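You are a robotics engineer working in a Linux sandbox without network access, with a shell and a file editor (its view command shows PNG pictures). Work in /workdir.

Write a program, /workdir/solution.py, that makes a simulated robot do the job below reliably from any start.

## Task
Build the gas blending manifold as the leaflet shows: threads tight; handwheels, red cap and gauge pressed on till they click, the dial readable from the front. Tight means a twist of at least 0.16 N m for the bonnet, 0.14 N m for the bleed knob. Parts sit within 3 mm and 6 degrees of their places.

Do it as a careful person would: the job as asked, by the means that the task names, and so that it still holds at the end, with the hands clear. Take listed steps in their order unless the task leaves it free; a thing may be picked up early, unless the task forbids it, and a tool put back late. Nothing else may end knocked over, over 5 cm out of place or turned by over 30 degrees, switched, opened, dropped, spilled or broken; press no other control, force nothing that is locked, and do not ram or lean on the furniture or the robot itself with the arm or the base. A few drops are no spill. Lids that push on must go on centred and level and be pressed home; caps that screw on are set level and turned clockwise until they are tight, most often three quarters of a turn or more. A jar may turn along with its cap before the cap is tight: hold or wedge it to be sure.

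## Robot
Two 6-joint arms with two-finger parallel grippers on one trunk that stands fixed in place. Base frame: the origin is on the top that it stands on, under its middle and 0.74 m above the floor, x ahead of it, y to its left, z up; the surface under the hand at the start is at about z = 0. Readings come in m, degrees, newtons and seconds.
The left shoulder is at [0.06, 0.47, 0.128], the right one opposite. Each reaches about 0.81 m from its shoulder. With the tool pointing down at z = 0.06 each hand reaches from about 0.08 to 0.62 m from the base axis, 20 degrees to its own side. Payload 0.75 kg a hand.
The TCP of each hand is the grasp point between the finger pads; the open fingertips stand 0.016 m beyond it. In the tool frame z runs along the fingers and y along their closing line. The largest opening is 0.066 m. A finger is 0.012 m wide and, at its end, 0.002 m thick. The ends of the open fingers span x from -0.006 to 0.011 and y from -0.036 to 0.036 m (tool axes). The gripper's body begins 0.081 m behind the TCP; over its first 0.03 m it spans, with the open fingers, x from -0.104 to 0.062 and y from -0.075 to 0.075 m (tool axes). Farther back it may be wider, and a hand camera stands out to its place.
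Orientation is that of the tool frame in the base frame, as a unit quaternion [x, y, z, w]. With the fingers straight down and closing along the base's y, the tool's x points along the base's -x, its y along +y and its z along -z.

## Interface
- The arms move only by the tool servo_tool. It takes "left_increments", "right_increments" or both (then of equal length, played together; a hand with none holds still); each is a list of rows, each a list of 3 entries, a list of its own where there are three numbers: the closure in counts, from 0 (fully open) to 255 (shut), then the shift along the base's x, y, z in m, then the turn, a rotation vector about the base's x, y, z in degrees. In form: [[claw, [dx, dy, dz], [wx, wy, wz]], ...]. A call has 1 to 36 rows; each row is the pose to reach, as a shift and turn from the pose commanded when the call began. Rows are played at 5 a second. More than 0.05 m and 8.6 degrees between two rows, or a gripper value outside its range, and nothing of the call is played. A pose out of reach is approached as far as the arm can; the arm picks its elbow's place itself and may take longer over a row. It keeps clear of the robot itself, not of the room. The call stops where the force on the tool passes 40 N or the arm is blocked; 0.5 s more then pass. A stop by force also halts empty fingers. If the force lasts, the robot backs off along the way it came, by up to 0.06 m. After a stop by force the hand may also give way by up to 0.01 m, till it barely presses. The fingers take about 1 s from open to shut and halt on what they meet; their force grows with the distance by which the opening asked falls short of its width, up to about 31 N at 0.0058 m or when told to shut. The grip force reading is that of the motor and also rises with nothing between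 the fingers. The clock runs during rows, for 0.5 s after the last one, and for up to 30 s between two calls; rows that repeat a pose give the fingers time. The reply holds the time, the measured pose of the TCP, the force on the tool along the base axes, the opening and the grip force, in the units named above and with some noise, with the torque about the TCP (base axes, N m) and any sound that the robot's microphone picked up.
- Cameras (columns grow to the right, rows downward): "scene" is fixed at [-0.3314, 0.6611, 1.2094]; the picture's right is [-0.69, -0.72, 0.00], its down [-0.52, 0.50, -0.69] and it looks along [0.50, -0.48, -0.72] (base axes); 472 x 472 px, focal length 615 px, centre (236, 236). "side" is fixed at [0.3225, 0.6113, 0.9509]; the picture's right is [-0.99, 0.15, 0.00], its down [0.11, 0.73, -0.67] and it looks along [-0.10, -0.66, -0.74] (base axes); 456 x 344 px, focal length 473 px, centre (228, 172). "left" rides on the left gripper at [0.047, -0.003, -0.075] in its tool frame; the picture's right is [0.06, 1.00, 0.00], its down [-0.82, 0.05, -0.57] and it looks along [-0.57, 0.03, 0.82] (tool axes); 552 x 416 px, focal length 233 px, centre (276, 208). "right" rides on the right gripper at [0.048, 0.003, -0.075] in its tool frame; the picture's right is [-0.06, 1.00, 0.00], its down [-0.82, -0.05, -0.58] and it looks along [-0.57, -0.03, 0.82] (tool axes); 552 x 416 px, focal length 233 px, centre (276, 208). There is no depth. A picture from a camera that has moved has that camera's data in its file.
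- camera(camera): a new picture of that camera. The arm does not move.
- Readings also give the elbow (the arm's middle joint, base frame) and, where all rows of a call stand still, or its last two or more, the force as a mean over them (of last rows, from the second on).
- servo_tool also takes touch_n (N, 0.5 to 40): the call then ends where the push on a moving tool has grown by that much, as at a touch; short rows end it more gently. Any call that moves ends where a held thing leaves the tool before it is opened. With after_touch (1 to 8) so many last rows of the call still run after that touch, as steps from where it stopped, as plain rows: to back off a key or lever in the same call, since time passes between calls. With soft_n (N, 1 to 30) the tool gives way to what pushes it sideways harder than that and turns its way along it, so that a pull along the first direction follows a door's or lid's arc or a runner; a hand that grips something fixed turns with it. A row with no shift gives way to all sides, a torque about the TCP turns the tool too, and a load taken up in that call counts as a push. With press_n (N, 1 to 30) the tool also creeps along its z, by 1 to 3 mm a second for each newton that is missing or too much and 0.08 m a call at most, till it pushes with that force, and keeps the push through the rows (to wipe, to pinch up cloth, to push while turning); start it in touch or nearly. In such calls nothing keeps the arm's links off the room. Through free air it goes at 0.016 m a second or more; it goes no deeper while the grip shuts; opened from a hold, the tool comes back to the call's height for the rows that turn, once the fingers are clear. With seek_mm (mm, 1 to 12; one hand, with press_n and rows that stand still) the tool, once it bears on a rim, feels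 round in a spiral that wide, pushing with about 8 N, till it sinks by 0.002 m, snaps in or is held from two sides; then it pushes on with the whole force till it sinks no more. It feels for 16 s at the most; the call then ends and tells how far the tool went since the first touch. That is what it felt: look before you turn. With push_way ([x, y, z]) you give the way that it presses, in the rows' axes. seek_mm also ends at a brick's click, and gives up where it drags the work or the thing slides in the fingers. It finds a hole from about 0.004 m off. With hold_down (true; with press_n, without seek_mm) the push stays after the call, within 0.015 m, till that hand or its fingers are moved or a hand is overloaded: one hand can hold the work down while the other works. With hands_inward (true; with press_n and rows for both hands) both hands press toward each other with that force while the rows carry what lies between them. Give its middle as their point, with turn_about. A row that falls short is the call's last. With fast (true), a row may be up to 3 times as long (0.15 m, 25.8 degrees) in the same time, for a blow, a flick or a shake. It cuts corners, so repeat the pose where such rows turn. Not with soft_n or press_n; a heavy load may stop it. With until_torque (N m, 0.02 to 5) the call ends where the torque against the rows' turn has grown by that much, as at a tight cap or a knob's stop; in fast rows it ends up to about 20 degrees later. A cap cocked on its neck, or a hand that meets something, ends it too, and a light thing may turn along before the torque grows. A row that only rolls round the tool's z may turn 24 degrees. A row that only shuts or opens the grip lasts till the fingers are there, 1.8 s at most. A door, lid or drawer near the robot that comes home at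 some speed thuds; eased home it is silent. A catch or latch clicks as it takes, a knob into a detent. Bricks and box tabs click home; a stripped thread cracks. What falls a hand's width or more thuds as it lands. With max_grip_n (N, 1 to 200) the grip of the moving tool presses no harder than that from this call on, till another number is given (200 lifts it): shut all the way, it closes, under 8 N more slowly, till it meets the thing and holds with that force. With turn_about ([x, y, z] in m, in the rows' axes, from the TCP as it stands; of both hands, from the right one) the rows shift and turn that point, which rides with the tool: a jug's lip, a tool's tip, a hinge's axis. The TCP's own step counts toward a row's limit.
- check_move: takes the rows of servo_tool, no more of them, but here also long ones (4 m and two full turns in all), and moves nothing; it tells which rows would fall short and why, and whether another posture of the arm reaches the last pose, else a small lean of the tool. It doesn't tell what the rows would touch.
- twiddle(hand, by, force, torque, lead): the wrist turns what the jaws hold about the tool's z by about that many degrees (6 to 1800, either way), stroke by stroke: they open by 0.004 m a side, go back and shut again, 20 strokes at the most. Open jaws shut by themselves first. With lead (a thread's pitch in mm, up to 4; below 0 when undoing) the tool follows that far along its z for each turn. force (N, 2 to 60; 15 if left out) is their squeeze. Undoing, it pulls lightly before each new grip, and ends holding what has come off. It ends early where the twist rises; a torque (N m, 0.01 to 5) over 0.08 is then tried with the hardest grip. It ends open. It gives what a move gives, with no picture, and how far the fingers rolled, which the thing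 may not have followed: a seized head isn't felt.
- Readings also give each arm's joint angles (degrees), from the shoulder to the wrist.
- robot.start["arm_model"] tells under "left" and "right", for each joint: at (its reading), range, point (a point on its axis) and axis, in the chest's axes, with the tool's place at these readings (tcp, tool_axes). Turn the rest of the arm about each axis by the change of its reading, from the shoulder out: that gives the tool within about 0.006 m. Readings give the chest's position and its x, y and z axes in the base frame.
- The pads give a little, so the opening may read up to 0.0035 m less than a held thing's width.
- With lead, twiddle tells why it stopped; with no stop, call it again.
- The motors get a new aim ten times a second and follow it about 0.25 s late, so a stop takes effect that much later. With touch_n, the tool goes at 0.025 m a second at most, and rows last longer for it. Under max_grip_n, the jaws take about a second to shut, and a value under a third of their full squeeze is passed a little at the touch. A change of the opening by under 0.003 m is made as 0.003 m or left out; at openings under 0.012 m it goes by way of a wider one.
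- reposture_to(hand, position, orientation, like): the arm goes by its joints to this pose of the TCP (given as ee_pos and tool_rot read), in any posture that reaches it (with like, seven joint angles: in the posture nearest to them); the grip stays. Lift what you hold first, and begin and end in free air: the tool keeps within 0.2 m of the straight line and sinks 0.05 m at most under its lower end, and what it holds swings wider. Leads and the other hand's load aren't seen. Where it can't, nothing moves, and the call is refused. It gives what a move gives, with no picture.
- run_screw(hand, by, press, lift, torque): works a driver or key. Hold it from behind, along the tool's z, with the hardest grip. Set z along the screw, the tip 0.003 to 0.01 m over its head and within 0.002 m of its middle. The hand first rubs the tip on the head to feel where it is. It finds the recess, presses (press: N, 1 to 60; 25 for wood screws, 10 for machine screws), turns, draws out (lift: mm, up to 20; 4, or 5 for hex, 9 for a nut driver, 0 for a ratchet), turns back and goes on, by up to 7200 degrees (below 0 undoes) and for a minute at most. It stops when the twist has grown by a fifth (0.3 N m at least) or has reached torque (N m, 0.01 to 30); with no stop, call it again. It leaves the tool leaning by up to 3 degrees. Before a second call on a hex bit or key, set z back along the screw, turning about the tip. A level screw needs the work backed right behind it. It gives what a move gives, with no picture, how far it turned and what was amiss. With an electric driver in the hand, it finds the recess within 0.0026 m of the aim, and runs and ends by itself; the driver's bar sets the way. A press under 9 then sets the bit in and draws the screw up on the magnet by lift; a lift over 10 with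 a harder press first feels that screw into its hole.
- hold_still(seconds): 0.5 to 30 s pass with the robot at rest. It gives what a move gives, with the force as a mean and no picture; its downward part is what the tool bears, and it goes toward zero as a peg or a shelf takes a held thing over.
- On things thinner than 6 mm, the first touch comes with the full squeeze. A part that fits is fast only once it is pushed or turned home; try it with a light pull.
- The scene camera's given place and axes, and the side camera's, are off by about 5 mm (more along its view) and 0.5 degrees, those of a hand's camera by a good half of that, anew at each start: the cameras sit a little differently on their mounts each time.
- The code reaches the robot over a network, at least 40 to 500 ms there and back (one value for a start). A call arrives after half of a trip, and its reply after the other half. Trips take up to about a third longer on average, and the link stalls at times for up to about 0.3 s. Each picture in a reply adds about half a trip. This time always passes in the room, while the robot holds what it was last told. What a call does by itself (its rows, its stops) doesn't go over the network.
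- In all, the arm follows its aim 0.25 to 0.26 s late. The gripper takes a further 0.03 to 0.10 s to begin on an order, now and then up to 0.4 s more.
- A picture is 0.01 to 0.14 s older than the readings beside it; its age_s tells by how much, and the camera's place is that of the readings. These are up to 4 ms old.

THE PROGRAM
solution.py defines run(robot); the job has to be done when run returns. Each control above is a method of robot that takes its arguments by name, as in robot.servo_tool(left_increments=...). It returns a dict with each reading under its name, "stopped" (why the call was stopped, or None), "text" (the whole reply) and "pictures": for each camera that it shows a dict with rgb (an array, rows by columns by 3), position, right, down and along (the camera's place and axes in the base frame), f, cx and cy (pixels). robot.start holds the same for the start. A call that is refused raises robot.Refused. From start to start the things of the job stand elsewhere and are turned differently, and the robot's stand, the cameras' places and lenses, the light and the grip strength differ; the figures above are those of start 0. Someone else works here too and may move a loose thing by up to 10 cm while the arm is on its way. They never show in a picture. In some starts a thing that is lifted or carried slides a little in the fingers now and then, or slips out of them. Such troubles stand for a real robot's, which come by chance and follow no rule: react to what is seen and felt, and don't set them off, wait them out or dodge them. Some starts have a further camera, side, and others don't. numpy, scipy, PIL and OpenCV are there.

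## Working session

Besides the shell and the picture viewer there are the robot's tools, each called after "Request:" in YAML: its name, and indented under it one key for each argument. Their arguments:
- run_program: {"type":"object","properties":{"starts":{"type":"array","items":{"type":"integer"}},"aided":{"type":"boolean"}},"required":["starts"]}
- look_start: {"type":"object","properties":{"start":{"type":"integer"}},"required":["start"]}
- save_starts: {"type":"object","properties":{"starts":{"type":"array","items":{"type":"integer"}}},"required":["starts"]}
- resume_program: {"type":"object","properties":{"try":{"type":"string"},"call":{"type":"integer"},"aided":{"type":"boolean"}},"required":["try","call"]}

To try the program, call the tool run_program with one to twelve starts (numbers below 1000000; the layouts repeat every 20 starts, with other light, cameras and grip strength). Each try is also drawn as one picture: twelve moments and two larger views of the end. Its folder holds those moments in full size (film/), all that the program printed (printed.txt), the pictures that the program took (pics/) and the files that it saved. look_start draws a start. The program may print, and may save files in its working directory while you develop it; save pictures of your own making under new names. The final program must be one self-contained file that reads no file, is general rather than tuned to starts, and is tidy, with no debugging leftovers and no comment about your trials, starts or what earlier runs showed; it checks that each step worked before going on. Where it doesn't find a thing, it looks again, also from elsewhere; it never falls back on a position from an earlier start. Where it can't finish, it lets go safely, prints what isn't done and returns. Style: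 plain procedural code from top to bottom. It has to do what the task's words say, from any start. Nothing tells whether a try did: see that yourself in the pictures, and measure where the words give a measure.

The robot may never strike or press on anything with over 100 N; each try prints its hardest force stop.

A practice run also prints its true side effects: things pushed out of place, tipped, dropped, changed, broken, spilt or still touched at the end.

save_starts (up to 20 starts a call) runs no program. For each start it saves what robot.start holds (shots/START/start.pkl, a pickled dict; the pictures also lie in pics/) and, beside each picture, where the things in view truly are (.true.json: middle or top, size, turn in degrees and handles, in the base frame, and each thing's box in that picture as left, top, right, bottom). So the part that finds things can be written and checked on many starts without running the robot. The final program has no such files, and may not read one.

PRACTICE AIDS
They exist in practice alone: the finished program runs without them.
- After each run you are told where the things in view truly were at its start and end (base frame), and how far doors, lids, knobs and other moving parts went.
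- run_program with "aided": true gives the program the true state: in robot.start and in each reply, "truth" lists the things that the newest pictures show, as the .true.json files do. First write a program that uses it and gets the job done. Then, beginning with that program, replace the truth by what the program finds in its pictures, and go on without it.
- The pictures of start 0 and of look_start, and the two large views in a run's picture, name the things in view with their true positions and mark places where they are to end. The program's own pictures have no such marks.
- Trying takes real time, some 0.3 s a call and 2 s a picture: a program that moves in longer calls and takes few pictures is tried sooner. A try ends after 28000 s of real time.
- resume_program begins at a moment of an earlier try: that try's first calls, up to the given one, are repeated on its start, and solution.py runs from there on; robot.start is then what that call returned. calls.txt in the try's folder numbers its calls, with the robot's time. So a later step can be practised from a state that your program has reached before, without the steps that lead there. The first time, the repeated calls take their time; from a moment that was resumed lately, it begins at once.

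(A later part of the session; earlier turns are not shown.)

```bash
cd /workdir; cat src/j_mount.py; cat x17.py; cat final.sh build.sh
```

```text
# ---------------------------------------------------------------- putting a part in its place

SLIDES = [shift(0, 0, z) for z in (0, -2, -4, -6, 2)]


def sight_block(rig, view, focus, reaches=(6, 3, 2)):
    """The block's pose in a picture."""
    block = locate(rig, view, "block", focus, reaches)
    if block is None:
        rediscover(rig, "block")
        raise Trouble("the block is not where it was")
    return block


def choose_hold(rig, part, y):
    """The tool's pose, in the block's axes, that holds the part on its axis at height zero."""
    width, rest = GRIPS[part.kind][0], HEIGHTS[part.kind][3]
    vertical = part.pose[2, 2] < -0.99
    best = sum(THREADS[part.kind][1:]) if vertical and part.kind in THREADS else 0 if vertical else 30
    yaws = [part.grip_yaw] if part.kind == "gauge" else range(best - 180, best + 180, 15)
    foot = rig.places["block"] @ shift(0, y, rest)
    options = [(abs(yaw - best) / 2, foot @ turn(2, yaw) @ inv(part.pose)) for yaw in yaws]
    return heading(inv(foot) @ choose(rig, options, width + 14, None, CARRY_HEIGHT + 5 - rest, -np.inf) @ part.pose)


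def hover(rig, part, y):
    """Brings the held part over its place, and gives the axis of that place as seen from there."""
    top, yaw = HEIGHTS[part.kind][0], choose_hold(rig, part, y)

    def hold(block, height):
        return block @ shift(0, y, height) @ turn(2, yaw) @ inv(part.pose)

    rise_clear(rig)
    travel(rig, hold(rig.places["block"], CARRY_HEIGHT + 5), hold(rig.places["block"], max(top + 25, 105)))
    for first in True, False:
        check_hold(rig, part)
        view = look(rig)
        block = sight_block(rig, view, (0, y, top), (6, 3, 2) if first else (3, 2))
        track(rig, view, part, SLIDES, (0.5, 2, 2))
        if first:
            sink(rig, hold(block, top + 10), part.pose[:3, 3], 0.7)
    return block @ shift(0, y, 0) @ turn(2, yaw)


def next_aim(misses):
    """The likeliest place of the opening, beside where it was seen, after the part has caught at some places."""
    grid = np.mgrid[-3:3.1:0.2, -3:3.1:0.2].reshape(2, -1).T
    belief = np.exp(-0.5 * np.square(grid / (1.1, 0.8)).sum(1))
    for miss in misses:
        belief *= 1 - 0.85 * np.exp(-0.5 * np.square((grid - miss) / 0.7).sum(1))
    return grid[belief.argmax()]


def insert(rig, part, y):
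    """Lowers the held part into its place; where it catches on a rim, it is lifted and tried a little aside."""
    axis = hover(rig, part, y)
    _, rim, passed, rest, _ = HEIGHTS[part.kind]
    rig.clicked, misses = False, []
    part.pockets["block"] = shift(0, y, rest)
    lower(rig, part, axis, np.zeros(2), rim + 5.5, 15)
    for _ in range(9):
        aim = next_aim(misses)
        foot = lower(rig, part, axis, aim, max(rest, passed - 3) if part.kind in DROPPED_IN else rest - 4)
        if foot[2] < passed:
            note('PASSED', part.kind, len(misses), foot) #dev
            if part.kind in DROPPED_IN:
                lower(rig, part, axis, foot[:2], rest, 5)
            return axis @ turn(2, heading(rig.places["block"]) - heading(axis))
        note('BLOCKED', part.kind, foot, 'aim', aim) #dev
        misses.append(foot[:2])
        aside = axis[:3, :2] @ (next_aim(misses) - foot[:2])
        move(rig, shift(0, 0, 3) @ tool_pose(rig), shift(*aside + (0, 0, 3.5)) @ tool_pose(rig), relax=False, trust=0.5)
    raise Trouble(f"the {part.kind} does not go in")


def press(rig, part):
    """Pushes the held part down harder and harder till it clicks; where no click is heard, a light pull tries it."""
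    start = rig.joints
    yielding = -1e-3 * np.degrees(forward(start + rig.offsets, True)[1][2]) / np.radians(STIFFNESS)
    for force in range(8, PUSHES[part.kind] + 1, 4):
        if rig.clicked or np.linalg.norm(gap(forward(start), forward(rig.joints))[:3]) > 4:
            break
        follow(rig, [start + force * yielding] * 3, start, 0)
        note('  push', force, gap(forward(start), forward(rig.joints)), rig.reply.get('right_mean force'), round(rig.opening, 1), extra(rig.reply)) #dev
    follow(rig, [rig.joints + share * rig.slack for share in (0.67, 0.33, 0)], rig.joints, 0)
    if not rig.clicked:
        height = tool_pose(rig)[2, 3]
        lift(rig, 5.5, stride=1.5, relax=False, trust=0)
        note('  pulled', tool_pose(rig)[2, 3] - height, rig.reply['right_contact_force']) #dev
        if tool_pose(rig)[2, 3] - height > 2:
            raise Trouble(f"the {part.kind} does not click")


def tighten(rig):
    """Raises the twist in small steps, and tells whether the thread withstands it."""
    twists = []
    for _ in range(14):
        aim = rig.joints + rig.slack + [0, 0, 0, 0, 0, 1.2]
        twists.append(play_rows(rig, [aim])["right_moment"][2])
        rig.slack = aim - rig.joints
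        note(f'  tighten {rig.joints[5]:.1f}', rig.reply['right_moment'], extra(rig.reply)) #dev
        if sum(twists[-2:]) / 2 > 0.28:
            return True
    return np.mean(twists[-4:]) > 0.22


def screw(rig, part, axis):
    """Turns a part that sits on its thread stroke by stroke till it is tight."""
    pitch, middle, half = THREADS[part.kind]
    home, y = HEIGHTS[part.kind][4], part.pose[1, 3]

    def yaw():
        return middle + wrap(heading(inv(axis) @ tool_pose(rig)) - 180 - middle)

    most = 360 * ((part.pose[2, 3] - home) / pitch + 2.5)
    for _ in range(int(most / (2 * half)) + 2):
        if rig.claw == 255:
            before, by = rig.joints[5], yaw() - middle + half
            down = pitch * by / 360 + 0.1
            reply = move(rig, *[shift(0, 0, -k * down) @ tool_pose(rig) @ turn(2, by * k) for k in (0.5, 1)],
                         relax=False, trust=0, until_torque=0.15)
            part.pose = shift(0, y, max(home, part.pose[2, 3] - pitch * (rig.joints[5] - before) / 360))
            note(f'  turned {rig.joints[5] - before:.0f}', part.pose[2, 3].round(1), (inv(axis) @ tool_pose(rig) @ inv(grip_pose(part.kind, 0, 0)))[:3, 3], reply['right_contact_force'], reply['right_moment'], round(rig.opening, 1), extra(reply)) #dev
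            if reply["stopped"] and tighten(rig):
                return
            set_claw(rig, GRIPS[part.kind][0] + 14)
        start, foot = yaw(), axis @ shift(0, 0, part.pose[2, 3])
        move(rig, *[foot @ grip_pose(part.kind, start + (middle + half - start) * k, 0) for k in (0.5, 1)], fast=True)
        set_claw(rig, 0)
    part.in_place = False
    raise Trouble(f"the {part.kind} does not get tight")


def measure(rig, view, part):
    """The block's pose in a picture, and the height of a part in its place on it (None if it is not there)."""
    block = sight_block(rig, view, part.pose[:3, 3])
    pose, share = fit_part(view, part.kind, [block @ part.pose @ shift(0, 0, z) for z in (0, 3, 6, -3)],
                           (0.5, 0.5, 3, 2, 2, 0.1), screens=screens_round(rig, view, part, block))
    pose = inv(block) @ pose
    there = share > 0.3 and np.linalg.norm((pose - part.pose)[:2, 3]) < 3 and slant(pose) < 6
    return block, pose[2, 3] if there else None


def inspect(rig, part, limit=np.inf):
    """The height of a part in its place; while it is not seen there below a limit, it looks from other sides."""
    spot = carry(rig.places["block"] @ part.pose, (0, 0, MIDDLES[part.kind]))
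    heights = []
    for side in range(3):
        view = overlook(rig, spot, 150, aslant=side == 1) if side else look(rig)
        heights += [height for height in measure(rig, view, part)[1:] if height is not None]
        if heights and heights[-1] < limit:
            break
    if not heights:
        lose(part, rig.places["block"] @ part.pose, "is not in its place")
    return min(heights)


def reach_for_thread(rig, part):
    """Brings the open fingers, pointing down, round a part that sits on its thread, and gives its axis."""
    y, grip = part.pose[1, 3], grip_pose(part.kind, THREADS[part.kind][1], 0)
    rig.claw = claw_counts(GRIPS[part.kind][0] + 14)
    rise_clear(rig)
    travel(rig, rig.places["block"] @ part.pose @ shift(0, 0, 50) @ grip)
    for above in 10, 0:
        block, height = measure(rig, look(rig), part)
        if height is not None:
            part.pose = shift(0, y, height)
        elif above:
            part.pose = shift(0, y, inspect(rig, part))
            travel(rig, rig.places["block"] @ part.pose @ shift(0, 0, 50) @ grip)
        move(rig, block @ part.pose @ shift(0, 0, above) @ grip, stride=12)
    return block @ shift(0, y, 0)


def mount(rig, part, y):
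    """Takes a part from wherever it is to its place, makes it fast and checks it."""
    *_, rest, home = HEIGHTS[part.kind]
    pressed, axis = part.kind in PUSHES, None
    if not part.in_place:
        take(rig, part)
        axis = insert(rig, part, y)
        if pressed:
            press(rig, part)
        part.holder, part.in_place, part.stray = "block", True, False
        part.pose = shift(0, y, rest if part.kind in THREADS else home)
        if part.kind not in THREADS or tool_pose(rig)[2, 2] > -0.995:
            let_go(rig, part)
            axis = None
    if part.kind in THREADS:
        screw(rig, part, reach_for_thread(rig, part) if axis is None else axis)
        let_go(rig, part)
    limit = np.inf if pressed else home + 2.5
    height = inspect(rig, part, limit)
    if height > limit:
        part.pose, part.in_place = shift(0, y, height), part.kind in THREADS
        raise Trouble(f"the {part.kind} is not down in its place")
    part.pose = shift(0, y, home)
SEED = 1
def main(robot):
    global insert, PATIENCE
    PATIENCE = 1e9
    rig = new_rig(robot)
    rnd = np.random.default_rng(int(abs(robot.start['pictures']['scene']['position'][0]) * 1e6) + SEED)
    survey(rig); checkpoint(rig, 'survey'); results = []
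    real_insert = insert
    gas = list(VALVES)[rnd.integers(3)]; y = VALVES[gas]
    rig.parts = [rig.parts[i] for i in rnd.permutation(len(rig.parts))]
    for n, kind in enumerate(['seat', 'stem', 'gauge']):
        if kind == 'gauge': y = GAUGE
        flag = [True]
        def insert(rig, part, y):
            if flag[0]:
                flag[0] = False
                pose = tool_pose(rig); mid = carry(pose @ part.pose, (0, 0, MIDDLES[kind]))
                if rnd.random() < 0.7: goal = shift(*rnd.uniform(-3, 3, 2), -rnd.uniform(20, 70)) @ pose
                else:
                    way = carry(rig.places['block'], (0, y, mid[2])) - mid
                    goal = shift(*way * rnd.uniform(0.1, 0.9)) @ pose
                move(rig, goal)
                set_claw(rig, GRIPS[kind][0] + 5); set_claw(rig, 0); note('SABOTAGE', gap(pose, goal)[:3]); checkpoint(rig, f'drop{n}')
                raise Trouble('dropped')
            return real_insert(rig, part, y)
        for again in range(2):
            note('=====', kind, 't', rig.reply['t']); t0 = rig.reply['t']
            try: do_step(rig, kind, y); ok = 'ok'
            except Trouble as e: ok = 'FAIL ' + str(e)
            results.append((kind[:6], ok[:24], round(rig.reply['t'] - t0))); dump()
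            if ok == 'ok': break
            for p in rig.parts:
                if p.holder == 'hand': set_claw(rig, 60); p.holder = None
                if p.holder is None or p.kind == kind and p.stray: p.holder = 'gone'; p.in_place = True
            if 'wheel' in kind or kind == 'gauge': break
    withdraw(rig); look(rig)
    note('END', results)
#!/bin/bash
cd /workdir; cat src/[a-y]_*.py | grep -v '#dev$' > final.py; python -m py_compile final.py
python -m pyflakes final.py 2>/dev/null; awk 'length>120{print FILENAME": "FNR": "length}' final.py; grep -n "DEV\|note(\|keep_fit\|checkpoint\|dump(" final.py; wc -l final.py
#!/bin/bash
# usage: build.sh experiment.py
cd /workdir; cat src/[a-y]_*.py src/z_dev.py "$@" > solution.py; python -m py_compile solution.py
```

```bash
cd /workdir; cat src/z_dev.py; for s in 11 1; do echo "== $s"; grep -n "Mishap\|agreed\|chose\|SABOT\|=====\|in hand\|BLOCKED\|PASSED\|closed" runs/034_start$s/dev.txt | cut -c1-230 | head -60; done
```

```text
# ================================================================ dev harness
import pickle, time
np.set_printoptions(precision=2, suppress=True, linewidth=200)
DEV = SimpleNamespace(calls=[], views=[], n=0, t0=time.time(), fits=[], verbose=True, shares=[])
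_print = print
_out = []
def print(*a):
    _out.append(' '.join(str(x) for x in a))
    open('dev.txt', 'w').write('\n'.join(_out) + '\n')
class Logged:
    def __init__(s, r): s.r = r; s.start = r.start; s.Refused = r.Refused
    def __getattr__(s, name):
        def call(**k):
            if time.time() - DEV.t0 > 2400: raise RuntimeError('dev time cap')
            o = getattr(s.r, name)(**k); DEV.n += 1
            DEV.calls.append((name, k, {a: b for a, b in o.items() if a != 'pictures'}))
            return o
        return call
_look = look
def look(rig):
    v = _look(rig); v['fits'] = []
    DEV.views.append(dict({k: v[k] for k in ('read', 'f', 'centre', 'joints', 'camera', 'fits')}, rgb=v['rgb'], n=DEV.n, opening=rig.opening, lens=rig.lens)); return v
def keep_fit(view, f):
    if 'fits' in view: view['fits'].append(dict(pose=f['pose'], share=f['share'], length=f['length'], hit=f['hit'].astype(np.float16), line=dict(points=f['line']['points'].astype(np.float32))))
def dump():
    keep = ('rgb', 'read', 'f', 'centre', 'joints', 'camera', 'n', 'fits', 'opening', 'lens')
    pickle.dump((DEV.calls, [{k: v[k] for k in keep} for v in DEV.views]), open('log.pkl', 'wb'))
def checkpoint(rig, name):
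    d = {k: v for k, v in vars(rig).items() if k not in ('robot', 'bare', 'reply')}
    pickle.dump(d, open(f'cp_{name}.pkl', 'wb')); print('checkpoint', name, 'call', DEV.n + getattr(DEV, 'base', 0))
def extra(reply):
    return ' | '.join(l for l in reply['text'].split('\n') if not l.startswith(('t:', 'left', 'right_', 'chest', 'right joints')))
def state(rig, tag=''):
    r = rig.reply
    print(f"[{DEV.n}] t={r['t']} {tag} pos", tool_pose(rig)[:3, 3], 'F', r.get('right_mean force', r['right_contact_force']), 'M', r['right_moment'], 'w', round(rig.opening, 1), r['right_gripper_force'], extra(r))
_run = run
def run(robot):
    try:
        main(Logged(robot))
    except Exception:
        import traceback; print(traceback.format_exc())
    finally:
        dump(); _print(_out[-1][-260:] if _out else '', 'real time', round(time.time() - DEV.t0))
def resume(robot, path):
    rig = new_rig(robot)
    d = pickle.load(open(path, 'rb')); vars(rig).update(d); take_reading(rig, robot.start)
    return rig
def note(*a):
    print(f'[{DEV.n} v{len(DEV.views) - 1}]', *a)
def truth(rig, word='', camera='right'):
    r = rig.robot.camera(camera=camera)
    if camera != 'right' and camera in r['pictures']:
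        cv2.imwrite(f'{camera}_{DEV.n}.png', np.asarray(r['pictures'][camera]['rgb'])[..., ::-1])
    return [(t['name'], t['centre'], t['yaw'], t['tilt']) for t in r.get('truth', []) if word in str(t)]
== 11
3:[14 v6] ===== seat t 28.0
4:[14 v6]   chose 45 of which risk 0 at [225.8   62.47 170.94] yaw 73 lean 15 [73. 31. 57.  0. 77. -0.] 66
6:[16 v7]   chose 0 of which risk 0 at [239.42 105.97  35.86] yaw 73 lean 30 [73. 37. 77.  0. 36. -0.] 29.4
12:[22] t=42.9 closed pos [239.53 103.95  36.26] F [0.11, 0.41, -0.18] M [-0.05, -0.02, 0.01] w 11.0 28.7 
14:[23 v10] in hand [ 1.26 -0.01 -0.56  0.    0.25 -0.34] 71.20893489607352
15:[27 v10] SABOTAGE [  0.69  -0.05 -40.06]
17:Mishap: dropped.
18:[29 v10]   chose 45 of which risk 0 at [238.03 101.37 103.64] yaw 73 lean 15 [73. 43. 50.  0. 73.  0.] 66
21:[31 v11]   chose 45 of which risk 0 at [222.16  41.42 198.63] yaw 72 lean 15 [72. 26. 60.  0. 79. -0.] 66
23:[34 v12]   chose 45 of which risk 0 at [225.46  98.3   96.45] yaw 74 lean 15 [74. 41. 54.  0. 70. -0.] 66
26:[36 v13]   chose 40 of which risk 0 at [230.41  79.76  95.89] yaw 115 lean 30 [ 65.  33.  71.  27.  58. -60.] 66
29:[39 v14]   agreed [(0.66, 'P', 105, -163, 18), (0.61, '', 90, 30, 14), (0.58, 'P', 88, 29, 16), (0.58, '', 90, -154, 14), (0.52, 'P', 73, 15, 15), (0.5, '', 90, 24, 14), (0.47, 'P', 76, 19, 17)]
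30:[39 v14]   chose 45 of which risk 0 at [216.66  62.93 184.35] yaw 74 lean 15 [74. 31. 55. -0. 79.  0.] 66
32:[42 v15]   chose 158 of which risk 0 at [218.4  102.78  29.47] yaw 18 lean 11 [75. 42. 66. -2. 54. 59.] 29.4
38:[48] t=101.1 closed pos [215.43 102.53  29.4 ] F [1.45, 6.3, 1.34] M [-0.26, 0.1, 0.0] w 11.0 29.5 
40:[49 v18] in hand [ 1.68 -0.81  1.78 -3.4  -0.13  0.27] -193.08086493073597
41:[50 v18]   chose 133 of which risk 0 at [ 375.45 -573.34   23.88] yaw 90 lean -4 [ -16.    8.  123.   -5.   49. -103.] 29.4
48:[58 v19]   chose 45 of which risk 0 at [237.64 101.17 103.64] yaw 73 lean 15 [73. 42. 50.  0. 73. -0.] 66
51:[61 v20]   chose 0 of which risk 0 at [ 363.32 -573.55  209.2 ] yaw -19 lean 0 [-19.  -7. 102.  -0.  85.   0.] 66
53:[64 v21]   chose 0 of which risk 0 at [ 389.89 -582.02   95.6 ] yaw -19 lean 0 [-19.   3. 112.   0.  65.  -0.] 66
56:[66 v22]   chose 0 of which risk 0 at [ 380.61 -549.12   91.66] yaw -99 lean 30 [  3.   4. 118. -32.  68. 117.] 66
59:[69 v23]   agreed [(0.58, '', 90, -90, 14), (0.51, 'P', 100, -88, 17), (0.51, 'P', 82, 91, 20), (0.5, 'P', 91, -90, 18), (0.47, '', 90, -95, 14), (0.39, '', 90, -104, 14), (0.38, '', 90, 75, 14)]
61:[69 v23]   chose 0 of which risk 0 at [ 297.07 -740.91   91.68] yaw -49 lean 0 [-49.   6. 110.  -0.  64.  -0.] 66
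64:[72 v24]   chose 0 of which risk 0 at [ 308.79 -530.55  209.2 ] yaw -14 lean 0 [-14. -19. 114.  -0.  86.   0.] 66
66:[75 v25]   chose 0 of which risk 0 at [ 362.98 -752.42   87.6 ] yaw -43 lean 0 [-43.  15.  97.  -0.  68.  -0.] 66
69:[77 v26]   chose 0 of which risk 0 at [ 371.44 -563.15  183.82] yaw -17 lean 0 [-17.  -6. 105.   0.  81.   0.] 66
71:[80 v27]   chose 45 of which risk 0 at [ 376.91 -585.92   25.77] yaw 90 lean 47 [ -40.   28.  105.   34.   83. -145.] 29.4
75:Mishap: the green wheel is not where it was.
76:[86 v29]   chose 0 of which risk 0 at [ 335.95 -597.96   99.8 ] yaw -25 lean 0 [-25.  -5. 121.  -0.  64.   0.] 66
79:[88 v30]   chose 0 of which risk 0 at [ 370.95 -562.29  184.27] yaw -17 lean 0 [-17.  -6. 105.  -0.  81.  -0.] 66
81:[91 v31]   chose 43 of which risk 0 at [ 375.78 -585.78   25.77] yaw 90 lean 47 [ -40.   27.  106.   34.   83. -146.] 29.4
85:Mishap: the green wheel is not where it was.
86:[97 v33]   chose 0 of which risk 0 at [ 336.05 -598.08   99.8 ] yaw -25 lean 0 [-25.  -5. 121.  -0.  64.  -0.] 66
89:[99 v34]   chose 0 of which risk 0 at [ 370.99 -562.27  184.26] yaw -17 lean 0 [-17.  -6. 105.  -0.  81.  -0.] 66
91:[102 v35]   chose 43 of which risk 0 at [ 376.2  -585.72   25.77] yaw 91 lean 47 [ -40.   28.  105.   34.   83. -146.] 29.4
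95:Mishap: the green wheel is not where it was.
96:[108 v37]   chose 0 of which risk 0 at [ 335.94 -597.86   99.8 ] yaw -25 lean 0 [-25.  -5. 121.   0.  64.   0.] 66
99:[110 v38]   chose 0 of which risk 0 at [ 370.84 -562.84  184.47] yaw -17 lean 0 [-17.  -6. 105.  -0.  81.  -0.] 66
101:[113 v39]   chose 42 of which risk 0 at [ 376.02 -586.18   25.77] yaw 90 lean 47 [ -40.   28.  105.   34.   83. -146.] 29.4
105:Mishap: the green wheel is not where it was.
106:[119 v41]   chose 0 of which risk 0 at [ 335.86 -598.24   99.8 ] yaw -25 lean 0 [-25.  -5. 121.   0.  64.   0.] 66
109:[121 v42]   chose 0 of which risk 0 at [ 370.88 -562.63  184.46] yaw -17 lean 0 [-17.  -6. 105.   0.  81.  -0.] 66
111:[124 v43]   chose 42 of which risk 0 at [ 375.97 -585.83   25.77] yaw 90 lean 47 [ -40.   27.  106.   34.   83. -146.] 29.4
115:Mishap: the green wheel is not where it was.
116:[130 v45]   chose 0 of which risk 0 at [ 336.01 -598.08   99.8 ] yaw -25 lean 0 [-25.  -5. 121.   0.  64.  -0.] 66
119:[132 v46]   chose 0 of which risk 0 at [ 370.78 -562.54  184.48] yaw -17 lean 0 [-17.  -6. 105.  -0.  81.  -0.] 66
121:[135 v47]   chose 42 of which risk 0 at [ 376.02 -586.11   25.77] yaw 90 lean 47 [ -40.   28.  105.   34.   83. -146.] 29.4
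125:Mishap: the green wheel is not where it was.
126:[141 v49]   chose 0 of which risk 0 at [ 336.11 -598.42   99.8 ] yaw -25 lean 0 [-25.  -5. 121.  -0.  64.   0.] 66
129:[143 v50]   chose 0 of which risk 0 at [ 370.88 -562.57  184.46] yaw -17 lean 0 [-17.  -6. 105.  -0.  81.   0.] 66
131:[146 v51]   chose 42 of which risk 0 at [ 376.15 -586.11   25.77] yaw 90 lean 47 [ -40.   28.  105.   34.   83. -146.] 29.4
135:Mishap: the green wheel is not where it was.
136:[152 v53] ===== seat t 380.0
137:[152 v53]   chose 0 of which risk 0 at [242.2   -5.04 178.  ] yaw 69 lean 0 [69. 29. 57.  0. 93.  0.] 66
139:[154 v54]   chose 0 of which risk 0 at [243.06  -3.97  35.86] yaw 69 lean 30 [ 69.  20. 106.   0.  23.  -0.] 29.4
146:[161] t=395.8 closed pos [241.51  -6.39  36.07] F [-0.26, -0.67, -0.34] M [0.03, -0.01, -0.01] w 11.0 28.7 
148:[162 v57] in hand [ 1.32  0.01  0.24  0.   -0.25  0.32] 66.32539340793792
149:[163 v57]   chose 0 of which risk 0 at [ 301.58 -310.87   78.64] yaw 35 lean 30 [ 32. -21. 147.   4.  24.  -6.] 25.4
161:[174 v59] PASSED seat 0 [-0.36 -0.16 51.26]
164:[177 v60] ===== stem t 415.2
== 1
3:[16 v7] ===== seat t 36.2
4:[16 v7]   chose 0 of which risk 0 at [228.17  -6.97 178.  ] yaw 70 lean 0 [70. 28. 60.  0. 92.  0.] 66
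6:[18 v8]   chose 8 of which risk 0 at [229.76  -5.    35.86] yaw 85 lean 30 [ 66.  20. 107.  22.  26. -36.] 29.4
12:[24] t=53.9 closed pos [229.98  -7.03  35.59] F [-1.28, -3.29, 0.08] M [0.02, 0.07, -0.01] w 10.6 33.1 
14:[25 v11] in hand [ 0.58  0.    0.47  0.   -0.01  0.17] 83.35355704590168
15:[29 v11] SABOTAGE [  8.78 -36.89   0.  ]
17:Mishap: dropped.
18:[30 v11]   chose 0 of which risk 0 at [235.83  10.08 102.8 ] yaw 70 lean 0 [70. 33. 65. -0. 82. -0.] 66
21:[32 v12]   chose 0 of which risk 0 at [234.24 -54.05 209.2 ] yaw 67 lean 0 [67. 18. 69. -0. 93.  0.] 66
23:[35 v13]   chose 0 of which risk 0 at [262.17 -34.33  87.6 ] yaw 65 lean 0 [65. 27. 78.  0. 75. -0.] 66
26:[37 v14]   chose 0 of which risk 0 at [276.63 -61.16  83.64] yaw 146 lean 30 [  50.   26.   87.   31.   73. -107.] 66
29:[40 v15]   agreed [(0.46, '', 90, 105, 6), (0.46, '', 90, -65, 6), (0.43, 'P', 91, 105, 6), (0.42, '', 90, 104, 6), (0.41, 'P', 105, 104, 8), (0.4, '', 90, 102, 6), (0.39, 'P', 63, 87, 6)]
30:[40 v15]   chose 135 of which risk 0 at [287.73 170.29  73.55] yaw 70 lean 45 [70. 44. 63. -0. 28.  0.] 66
34:[43 v16]   chose 0 of which risk 0 at [241.38 -66.83 209.2 ] yaw 66 lean 0 [66. 16. 72. -0. 92. -0.] 66
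37:[46 v17]   chose 0 of which risk 0 at [300.04 -66.13 209.2 ] yaw 59 lean 0 [59. 23. 62.  0. 95. -0.] 66
39:[48 v18]   chose 80 of which risk 0 at [ 317.25 -104.72   98.5 ] yaw 55 lean 0 [55. 20. 87.  0. 73. -0.] 66
42:[50 v19]   chose 40 of which risk 0 at [ 330.55 -144.34   88.82] yaw 134 lean 30 [  37.   19.   97.   32.   71. -110.] 66
45:[53 v20]   agreed [(0.42, '', 90, 98, 17), (0.38, '', 90, 94, 17), (0.37, '', 90, -87, 17), (0.35, 'P', 109, -82, 13), (0.35, 'P', 73, 98, 15), (0.35, '', 90, -84, 17), (0.35, '', 90, 94, 17)]
47:[53 v20]   chose 40 of which risk 0 at [ 240.65 -126.47  209.2 ] yaw 62 lean 0 [62.  5. 87.  0. 88.  0.] 66
50:[56 v21]   chose 80 of which risk 0 at [ 299.25 -125.62  209.2 ] yaw 55 lean 0 [55. 12. 78.  0. 90.  0.] 66
52:[58 v22]   chose 0 of which risk 0 at [ 340.4  -194.97   98.5 ] yaw 44 lean 0 [ 44.  11. 101.   0.  68.  -0.] 66
55:[60 v23]   chose 80 of which risk 0 at [ 287.48 -175.93  104.12] yaw -32 lean 30 [ 68.   9. 108. -31.  71. 112.] 66
58:[63 v24]   agreed [(0.33, '', 90, 3, 17), (0.31, '', 90, 178, 17), (0.3, 'P', 102, -174, 26), (0.29, '', 90, 99, 17), (0.28, '', 90, 91, 17), (0.27, 'P', 90, 99, 20), (0.27, '', 90, -88, 17)]
59:[63 v24]   chose 0 of which risk 0 at [ 332.21 -134.47   98.5 ] yaw 51 lean 0 [51. 18. 91.  0. 71. -0.] 66
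62:[66 v25]   chose 0 of which risk 0 at [ 343.25 -177.18   94.57] yaw 130 lean 30 [  32.   16.  100.   31.   71. -110.] 66
65:[69 v26]   agreed [(0.44, '', 90, 95, 17), (0.42, '', 90, 97, 17), (0.38, '', 90, 96, 17), (0.37, '', 90, -84, 17), (0.37, '', 90, -85, 17), (0.37, '', 90, -84, 17), (0.34, '', 90, 93, 17)]
66:[69 v26]   chose 80 of which risk 0 at [ 323.51 -179.64   98.5 ] yaw 48 lean 0 [ 48.  11. 102.  -0.  68.   0.] 66
69:[72 v27]   chose 80 of which risk 0 at [ 332.02 -210.69   96.5 ] yaw 128 lean 30 [  28.   11.  107.   32.   70. -113.] 66
72:[75 v28]   agreed [(0.38, 'P', 105, -176, 19), (0.38, '', 90, 104, 17), (0.35, 'P', 111, 13, 19), (0.34, '', 90, 94, 17), (0.34, '', 90, 122, 17), (0.33, '', 90, -12, 17), (0.33, '', 180, 55, 17)]
74:[75 v28]   chose 0 of which risk 0 at [ 334.95 -159.53  100.26] yaw 48 lean 0 [48. 14. 96.  0. 70.  0.] 66
77:[78 v29]   chose 0 of which risk 0 at [ 345.07 -208.22   94.55] yaw 127 lean 30 [  28.   13.  105.   32.   70. -112.] 66
80:[81 v30]   agreed [(0.45, '', 90, -83, 17), (0.44, '', 90, -83, 17), (0.39, '', 90, -84, 17), (0.39, 'P', 103, 15, 16), (0.39, '', 90, 10, 17), (0.37, 'P', 69, -170, 21), (0.37, 'P', 103, -174, 24)]
81:[81 v30]   chose 85 of which risk 0 at [216.91   5.44 198.63] yaw 117 lean 15 [ 67.  21.  67.  11.  81. -50.] 66
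84:[84 v31]   chose 0 of which risk 0 at [ 239.73 -185.94  209.2 ] yaw 58 lean 0 [58. -4. 99. -0. 86.  0.] 66
86:[86 v32]   chose 0 of which risk 0 at [ 355.88 -332.96   98.49] yaw 25 lean 0 [ 25.  -1. 117.   0.  64.  -0.] 66
89:[88 v33]   chose 0 of which risk 0 at [ 349.98 -370.26   94.55] yaw 104 lean 30 [   1.    0.  122.   31.   69. -118.] 66
92:[91 v34]   agreed [(0.37, '', 90, -89, 17), (0.36, '', 90, 92, 17), (0.35, '', 90, -87, 17), (0.35, '', 90, -87, 17), (0.33, '', 90, -90, 17), (0.33, '', 180, 171, 17), (0.32, '', 90, -88, 17)]
94:[91 v34]   chose 80 of which risk 0 at [ 298.31 -184.9   209.2 ] yaw 50 lean 0 [50.  2. 91. -0. 87.  0.] 66
96:[94 v35]   chose 175 of which risk 0 at [472.09 -74.42  73.56] yaw 1 lean 45 [ 55.  32.  85. -52.  47.  87.] 66
100:[96 v36]   chose 0 of which risk 0 at [ 342.48 -223.88  100.09] yaw 41 lean 0 [ 41.   8. 106.   0.  67.   0.] 66
103:[99 v37]   chose 0 of which risk 0 at [ 347.75 -266.7    94.56] yaw 120 lean 30 [  19.    7.  113.   32.   69. -115.] 66
106:[102 v38]   agreed [(0.41, '', 90, -86, 17), (0.4, '', 90, 96, 17), (0.39, 'P', 50, 102, 24), (0.38, '', 90, 90, 17), (0.37, '', 90, -83, 17), (0.37, '', 90, -84, 17), (0.37, '', 90, 119, 17)]
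107:[102 v38]   chose 76 of which risk 0 at [ 151.11 -156.25  207.39] yaw 37 lean -12 [70.  0. 94.  6. 95. 33.] 66
110:[105 v39]   chose 0 of which risk 0 at [ 266.1  -246.88  144.44] yaw 47 lean 0 [ 47.  -8. 115.   0.  73.  -0.] 66
113:[107 v40]   chose 80 of which risk 0 at [ 244.24 -250.71   94.54] yaw -36 lean 30 [ 70.  -3. 126. -31.  69. 120.] 66
116:[109 v41]   agreed [(0.4, '', 90, 97, 17), (0.4, '', 90, -83, 17), (0.38, '', 90, 95, 17), (0.37, '', 90, 98, 17), (0.34, '', 90, 95, 17), (0.31, '', 0, 26, 24), (0.3, '', 90, -83, 17)]
117:[109 v41]   chose 80 of which risk 0 at [ 285.15 -254.06  102.77] yaw 44 lean 0 [ 44.  -4. 119.   0.  65.  -0.] 66
120:[112 v42]   chose 0 of which risk 0 at [ 238.57 -245.11  209.2 ] yaw 52 lean 0 [ 52. -14. 108.  -0.  85.   0.] 66
122:[115 v43]   chose 0 of which risk 0 at [ 274.95 -296.65  134.59] yaw 39 lean 0 [ 39. -13. 122.   0.  71.   0.] 66
125:[117 v44]   chose 80 of which risk 0 at [ 251.54 -289.07   94.54] yaw -43 lean 30 [ 65.  -7. 130. -31.  69. 122.] 66
128:[119 v45]   agreed [(0.4, '', 90, -80, 17), (0.36, '', 90, 100, 17), (0.36, '', 90, 98, 17), (0.35, '', 90, -82, 17), (0.35, 'P', 88, 98, 17), (0.34, '', 90, 95, 53), (0.34, 'P', 91, -80, 16)]
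130:[119 v45]   chose 116 of which risk 0 at [ 328.91 -213.66  207.39] yaw 44 lean -12 [ 44.  10.  81.   0. 100.   0.] 66
132:[122 v46]   chose 80 of which risk 0 at [ 337.91 -312.42   98.5 ] yaw 30 lean 0 [ 30.  -2. 118.   0.  64.  -0.] 66
135:[124 v47]   chose 80 of which risk 0 at [ 311.18 -303.04   94.55] yaw -52 lean 30 [ 52.  -1. 123. -31.  69. 119.] 66
138:[127 v48]   agreed [(0.45, '', 90, 96, 17), (0.44, '', 90, 95, 17), (0.37, '', 90, 94, 17), (0.37, '', 90, 100, 17), (0.36, '', 90, -85, 17), (0.36, '', 90, -85, 17), (0.35, 'P', 132, 75, 19)]
140:[127 v48]   chose 45 of which risk 0 at [388.97  10.04 198.63] yaw 56 lean 15 [56. 40. 36. -0. 89.  0.] 66
142:[130 v49]   chose 135 of which risk 0 at [307.61 189.64  73.6 ] yaw 69 lean 45 [69. 50. 51. -0. 34.  0.] 66
146:[132 v50]   chose 45 of which risk 0 at [ 438.82 -101.42  198.63] yaw 44 lean 15 [44. 24. 63.  0. 78. -0.] 66
149:[135 v51]   chose 0 of which risk 0 at [ 237.14 -303.8   209.2 ] yaw 43 lean 0 [ 43. -22. 116.   0.  86.  -0.] 66
152:[137 v52]   chose 130 of which risk 0 at [192.07  89.23 174.52] yaw 124 lean 30 [ 68.  33.  57.  26.  74. -60.] 66
```

```bash
cd /workdir; cat src/c_models.py; cat src/f_survey.py
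```

```text
# ---------------------------------------------------------------- the shapes of the kit and the fingers

DARK, LIGHT, ANY = (-1 / 3,) * 3, (1 / 3,) * 3, (0, 0, 0)
COOL, BLUE, BRASS = (-0.8, 0, 1), (-1, -0.3, 1.3), (0.5, 0.5, -1)
GREEN, ORANGE, RED = (-1, 1, 0), (1, 0, -1), (0.65, -1, 0.35)

BODY_TOP, BOSS_TOP, NIPPLE_TOP, MAT_TOP = 47.0, 58.7, 65.0, 8.0
VALVES = {"air": 48.0, "oxygen": -15.0, "helium": -78.0}
WHEELS = {"air": "black wheel", "oxygen": "green wheel", "helium": "orange wheel"}
BLEED, OUTLET, GAUGE = 102.0, 143.0, -139.0
STAND_DEPTH = 195.0


def lathe(profile, tint, weight=1.0, group=None, y=0.0):
    """A round solid or marking from (radius, height) pairs."""
    return loft([circle(0, y, z, r) for r, z in profile], tint, group, weight, spacing=1.0)


def underside(radius, height, tint):
    """A round marking that faces down."""
    return loft([circle(0, 0, height, radius)[::-1]], tint, spacing=1.0)


def box(x, y, low, high, tint):
    return loft([rectangle(-x, x, -y, y, low), rectangle(-x, x, -y, y, high)], tint, weight=0.5)


def label(valve, tint):
    return loft([rectangle(-42.9, -26.9, VALVES[valve] - 26, VALVES[valve] + 26, 11)], tint, spacing=1.5)


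def block_shape():
    """The bare block: x points to its back and y from the gauge to the outlet."""
    body = box(20.9, 160.7, 10.9, BODY_TOP, BLUE)
    body["weights"] *= (body["points"][:, 2] > BODY_TOP - 0.1) & (body["points"][:, 0] > -20.8)
    solids = [box(47.7, 167.3, 6.6, 10.9, COOL), body,
              label("air", DARK), label("oxygen", GREEN), label("helium", ORANGE)]
    for y, r in [(y, 9.9) for y in VALVES.values()] + [(BLEED, 4.9)]:
        solids.append(lathe([(r, BODY_TOP), (r, BOSS_TOP - 1), (r - 1, BOSS_TOP)], BRASS, y=y))
    for y in OUTLET, GAUGE:
        solids += [lathe([(8.5, BODY_TOP), (8.5, 52)], ANY, 0.2, y, y),
                   lathe([(4.6, 52), (4.6, NIPPLE_TOP - 1), (3.6, NIPPLE_TOP)], ANY, 0.2, y, y),
                   lathe([(1.8, NIPPLE_TOP + 0.05)], DARK, y=y)]
    return solids


def mat_shape(half_width, pockets):
    """An empty mat with the nests that hold its smallest parts."""
    solids = [loft([rectangle(-114.9, 114.9, -half_width, half_width, MAT_TOP - 0.8)], COOL, weight=0.7)]
    for kind, x, y, _ in pockets:
        if kind in NESTS:
            radius, height = NESTS[kind]
            solids += moved([lathe([(radius, 0), (radius, height)], ANY, 0.4)], shift(x, y, MAT_TOP))
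    return solids


def leaflet_shape():
    """The leaflet with the room that its stand takes, and its dark panel; x points back from its lower edge."""
    rings = [rectangle(x, STAND_DEPTH, -212, 212, z) for x, z in ((0, 0), (148.5, 257.2))]
    panel = loft([rectangle(27, 67, -197, -57, 0.1)], DARK)
    return [loft(rings, ANY, weight=0.5, spacing=3)] + moved([panel], turn(1, -60))


def wheel_shape(tint, hub):
    return [lathe([(16.7, 0), (20, 5), (20, 16.6), (16.7, 20)], tint, 0.3), lathe([(8.95, 20.05)], hub),
            underside(4.5, -0.05, ANY)]


SHAPES = {
    "seat": [lathe([(4.8, 0), (5.8, 1.35), (5.8, 18.35), (5.3, 18.85)], ANY), lathe([(3.1, 18)], DARK),
             lathe([(5.5, 18.7)], LIGHT, 0.6), underside(4.7, -0.05, COOL)],
    "stem": [lathe([(7, 4.75), (7, 7.8)], ANY, 0.6, 0), lathe([(4.35, 7.8), (4.35, 32), (3.6, 32.7)], ANY, 0.6, 0),
             lathe([(2.7, 0), (2.7, 4.75)], ANY, 0.6, 0), lathe([(3.45, 32.75)], ANY), lathe([(7, 7.7)], ANY, 0.6)],
    "packing": [lathe([(7.35, 0.2), (7.75, 0.6), (7.75, 4.3), (7.35, 4.7)], ANY), lathe([(5, 4.5)], ANY)],
    "bonnet": [lathe([(13.3, 0.3), (13.5, 8), (13.5, 29.8), (12.3, 32.8), (9.4, 34)], ANY, 0.5),
               lathe([(5.3, 34.6)], ANY), underside(10.2, 0.3, ANY)],
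    "black wheel": wheel_shape(DARK, ANY),
    "green wheel": wheel_shape(GREEN, (1, -1, 0)),
    "orange wheel": wheel_shape(ORANGE, (-1, 0, 1)),
    "knob": [lathe([(7.9, -0.3), (7.9, 9.5)], ANY, 1, 0), lathe([(12.05, 9.5), (12.05, 21.4)], ANY, 1, 0),
             lathe([(11.75, 21.7)], ANY), underside(5.2, -0.3, DARK), underside(7.7, -0.3, ANY)],
    "cap": [lathe([(8.65, 0), (8.65, 4.1)], RED, 1, 0), lathe([(8.1, 4.1), (7.4, 17.6), (6.65, 18.6)], RED, 1, 0),
            underside(4.8, 0, DARK)],
    "gauge": [lathe([(10.5, 0), (10.5, 16.5)], ANY, 0.3, 0), lathe([(24.7, 25), (24.7, 44.65)], DARK, 1, 0),
              lathe([(21.45, 43.8)], LIGHT), underside(22, 23.5, LIGHT), underside(5, 0, DARK)],
}

# Each mat: its half width, and its pockets as (kind of part, x, y, height of the part's foot).
MATS = {
    "valve mat": (84.8, [(kind, x, y, MAT_TOP + lift) for y in (-55, 0, 55)
                         for kind, x, lift in (("seat", -72, 0), ("stem", -14, 0), ("packing", 46, 9.2))]
                  + [("knob", 92, 35, MAT_TOP), ("cap", 92, -35, MAT_TOP)]),
    "manifold mat": (94.9, [("bonnet", -72, y, MAT_TOP) for y in (62, 0, -62)]
                     + [("orange wheel", -8, 62, MAT_TOP), ("black wheel", -8, 0, MAT_TOP),
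                        ("green wheel", -8, -62, MAT_TOP), ("gauge", 66, 0, MAT_TOP)]),
}

NESTS = {"seat": (10.5, 3.4), "stem": (7.0, 5.0), "packing": (6.2, 9.2), "gauge": (15.0, 5.5)}

# For each kind of part: the width and the height at which the fingers' ends grip it, and the tool's usual lean.
GRIPS = {"seat": (11.4, 11.5, 30), "stem": (8.6, 16.0, 30), "packing": (15.2, -2.5, 30), "bonnet": (26.8, 18.0, 0),
         "knob": (23.6, 12.5, 30), "cap": (15.0, 9.5, 30), "gauge": (49.4, 30.0, 0),
         **{wheel: (39.5, 6.0, 0) for wheel in WHEELS.values()}}

# For each kind of part, heights of its foot over the table: where it would first meet the block, where it
# may catch on a rim, below which it has passed all rims, where it is set down, and where it ends.
HEIGHTS = {"seat": (58.7, 58.2, 54.0, 51.0, 48.7), "stem": (67.7, 67.7, 65.0, 63.7, 63.2),
           "packing": (96.2, 96.2, 92.0, 75.0, 71.0), "bonnet": (96.2, 64.5, 54.5, 51.8, 47.5),
           "knob": (58.7, 58.7, 56.3, 54.4, 47.0), "cap": (65.0, 64.0, 58.5, 53.0, 52.3),
           "gauge": (65.0, 64.0, 57.5, 52.5, 52.0),
           **{wheel: (96.2, 96.0, 89.0, 83.4, 82.0) for wheel in WHEELS.values()}}

# For each threaded part: its pitch, and the middle and half the width of the hand's strokes (degrees).
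THREADS = {"bonnet": (1.6, 30, 105), "knob": (1.25, 90, 45)}
DROPPED_IN = ("seat", "stem", "packing")

# For each part that is pressed on, the hardest push.
PUSHES = {"cap": 16, "gauge": 40, **{wheel: 36 for wheel in WHEELS.values()}}

# For each kind of part, the height of the middle of what the fingers hold.
MIDDLES = {"seat": 13.0, "stem": 20.0, "packing": 2.4, "bonnet": 17.0, "knob": 15.5, "cap": 10.0, "gauge": 35.0,
           **{wheel: 10.0 for wheel in WHEELS.values()}}

# For each kind of part, the tilts at which it can come to rest.
TILTS = {"seat": (0, 90, 180), "stem": (0, 96), "packing": (0,), "bonnet": (0, 90, 180), "knob": (0, 90, 180),
         "cap": (0, 93, 180), "gauge": (0, 60, 90, 180), **{wheel: (0, 90, 180) for wheel in WHEELS.values()}}

FINGER_TIP = np.array([(-1.3, 0, 16), (8.7, 0, 16), (8.7, 1, 16), (-1.3, 1, 16)])
FINGER_ROOT = np.array([(-23.7, 6.2, -45), (20.7, 6.2, -45), (20.7, 29, -45), (-23.7, 29, -45)])


def finger_pair(rings, opening, **options):
    rings = np.array(rings) + [0, opening / 2, 0]
    return [loft((rings * [1, side, 1])[:, ::side], **options) for side in (1, -1)]


def finger_shape(opening):
    """The ends of the fingers in the tool's axes."""
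    solids = finger_pair([FINGER_TIP + 0.55 * (FINGER_ROOT - FINGER_TIP), FINGER_TIP], opening,
                         tint=DARK, group="fingers", spacing=0.8)
    return [dict(s, weights=s["weights"] * (s["points"][:, 2] > -16)) for s in solids]


def hand_screens(opening):
    """All of the hand that hides things from its camera, in the tool's axes."""
    return (finger_pair([FINGER_TIP + 1.3 * (FINGER_ROOT - FINGER_TIP), FINGER_TIP], opening, spacing=100)
            + finger_pair([rectangle(-26, 30, 5, 60, z) for z in (-70, -46)], opening, spacing=100))


# The gripper's body, its camera and the wrist, in the tool's axes.
HAND_BODY = [loft([rectangle(x0, x1, -y, y, z) for z in heights], spacing=50) for x0, x1, y, heights in
             [(-104, 62, 75, (-111, -81)), (30, 62, 22, (-81, -68)), (-50, 50, 50, (-230, -111))]]
HAND_POINTS = np.vstack([s["points"] for s in hand_screens(66)[:2] + HAND_BODY])


# ---------------------------------------------------------------- getting ready

def new_rig(robot):
    """All that the program knows about the arm and the things."""
    rig = SimpleNamespace(robot=robot, offsets=np.zeros(6), slack=np.zeros(6), lens=LENS, claw=0,
                          clicked=False, biases=[], places={}, sightings=[], parts=[],
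                          bare={"block": block_shape(), "leaflet": leaflet_shape()})
    for name, (half_width, pockets) in MATS.items():
        rig.bare[name] = mat_shape(half_width, pockets)
        rig.parts += [SimpleNamespace(kind=kind, holder=name, pose=shift(x, y, z), pockets={name: shift(x, y, z)},
                                      stray=False, in_place=False) for kind, x, y, z in pockets]
    take_reading(rig, robot.start)
    return rig


def park_left_arm(rig):
    """Takes the left hand out of the right arm's way."""
    way = np.array([0.35, 0.47, 0.3]) - rig.reply["left_ee_pos"]
    if way[1] > 0.1:
        count = int(np.linalg.norm(way) / 0.04) + 1
        rig.robot.servo_tool(left_increments=[[0, (way * (i + 1) / count).tolist(), [0, 0, 0]] for i in range(count)])


def calibrate_on(rig, view, name, near, span):
    """Searches a picture for the block or a mat, and calibrates the arm on it."""
    pose = discover(rig, view, name, near, span)
    if pose is not None:
        rig.sightings.append((name, view["joints"], inv(pose) @ view["camera"] @ inv(rig.lens)))
        calibrate_arm(rig)
    return pose is not None


def survey(rig):
    """Finds the block, the mats and the leaflet, and calibrates the camera and the arm on the way."""
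    park_left_arm(rig)
    lens_known = False
    spots = [(320, -250), (280, -150), (280, -350), (350, -200), (250, -250)]
    for x, y in spots:
        move(rig, upright(x, y, 250, 0))
        view = look(rig)
        lens_known = lens_known or calibrate_lens(rig, view)
        if lens_known and calibrate_on(rig, view, "block", shift(x, y, 0), 130):
            break
    else:
        raise Hopeless("the block was not found")
    block = rig.places["block"]
    for y, yaw, lean in (60, 0, 20), (-60, 0, 0), (0, 50, 10):
        move(rig, block @ upright(10, y, 150, yaw, lean))
        calibrate_on(rig, look(rig), "block", rig.places["block"], 0)
    for name, side, yaw, lean in ("valve mat", 1, 50, 15), ("manifold mat", -1, 0, 0):
        for x, y in (0, 280), (0, 220), (-60, 280), (60, 280), (0, 340):
            middle = shift(block[0, 3] + x, block[1, 3] + side * y, 0)
            move(rig, middle @ upright(0, 0, 200, yaw, lean))
            if calibrate_on(rig, look(rig), name, middle, 90):
                break
        else:
            raise Hopeless(f"the {name} was not found")
    for y in 0, -110, 110:
        over = shift(block[0, 3], block[1, 3] + y, 0)
        move(rig, over @ upright(0, 0, 260, 0, 10))
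        if discover(rig, look(rig), "leaflet", over @ shift(160, 0, 0), 130) is not None:
            break
    note('leaflet', y, gap(np.eye(4), rig.places.get('leaflet', np.eye(4)))) #dev
```

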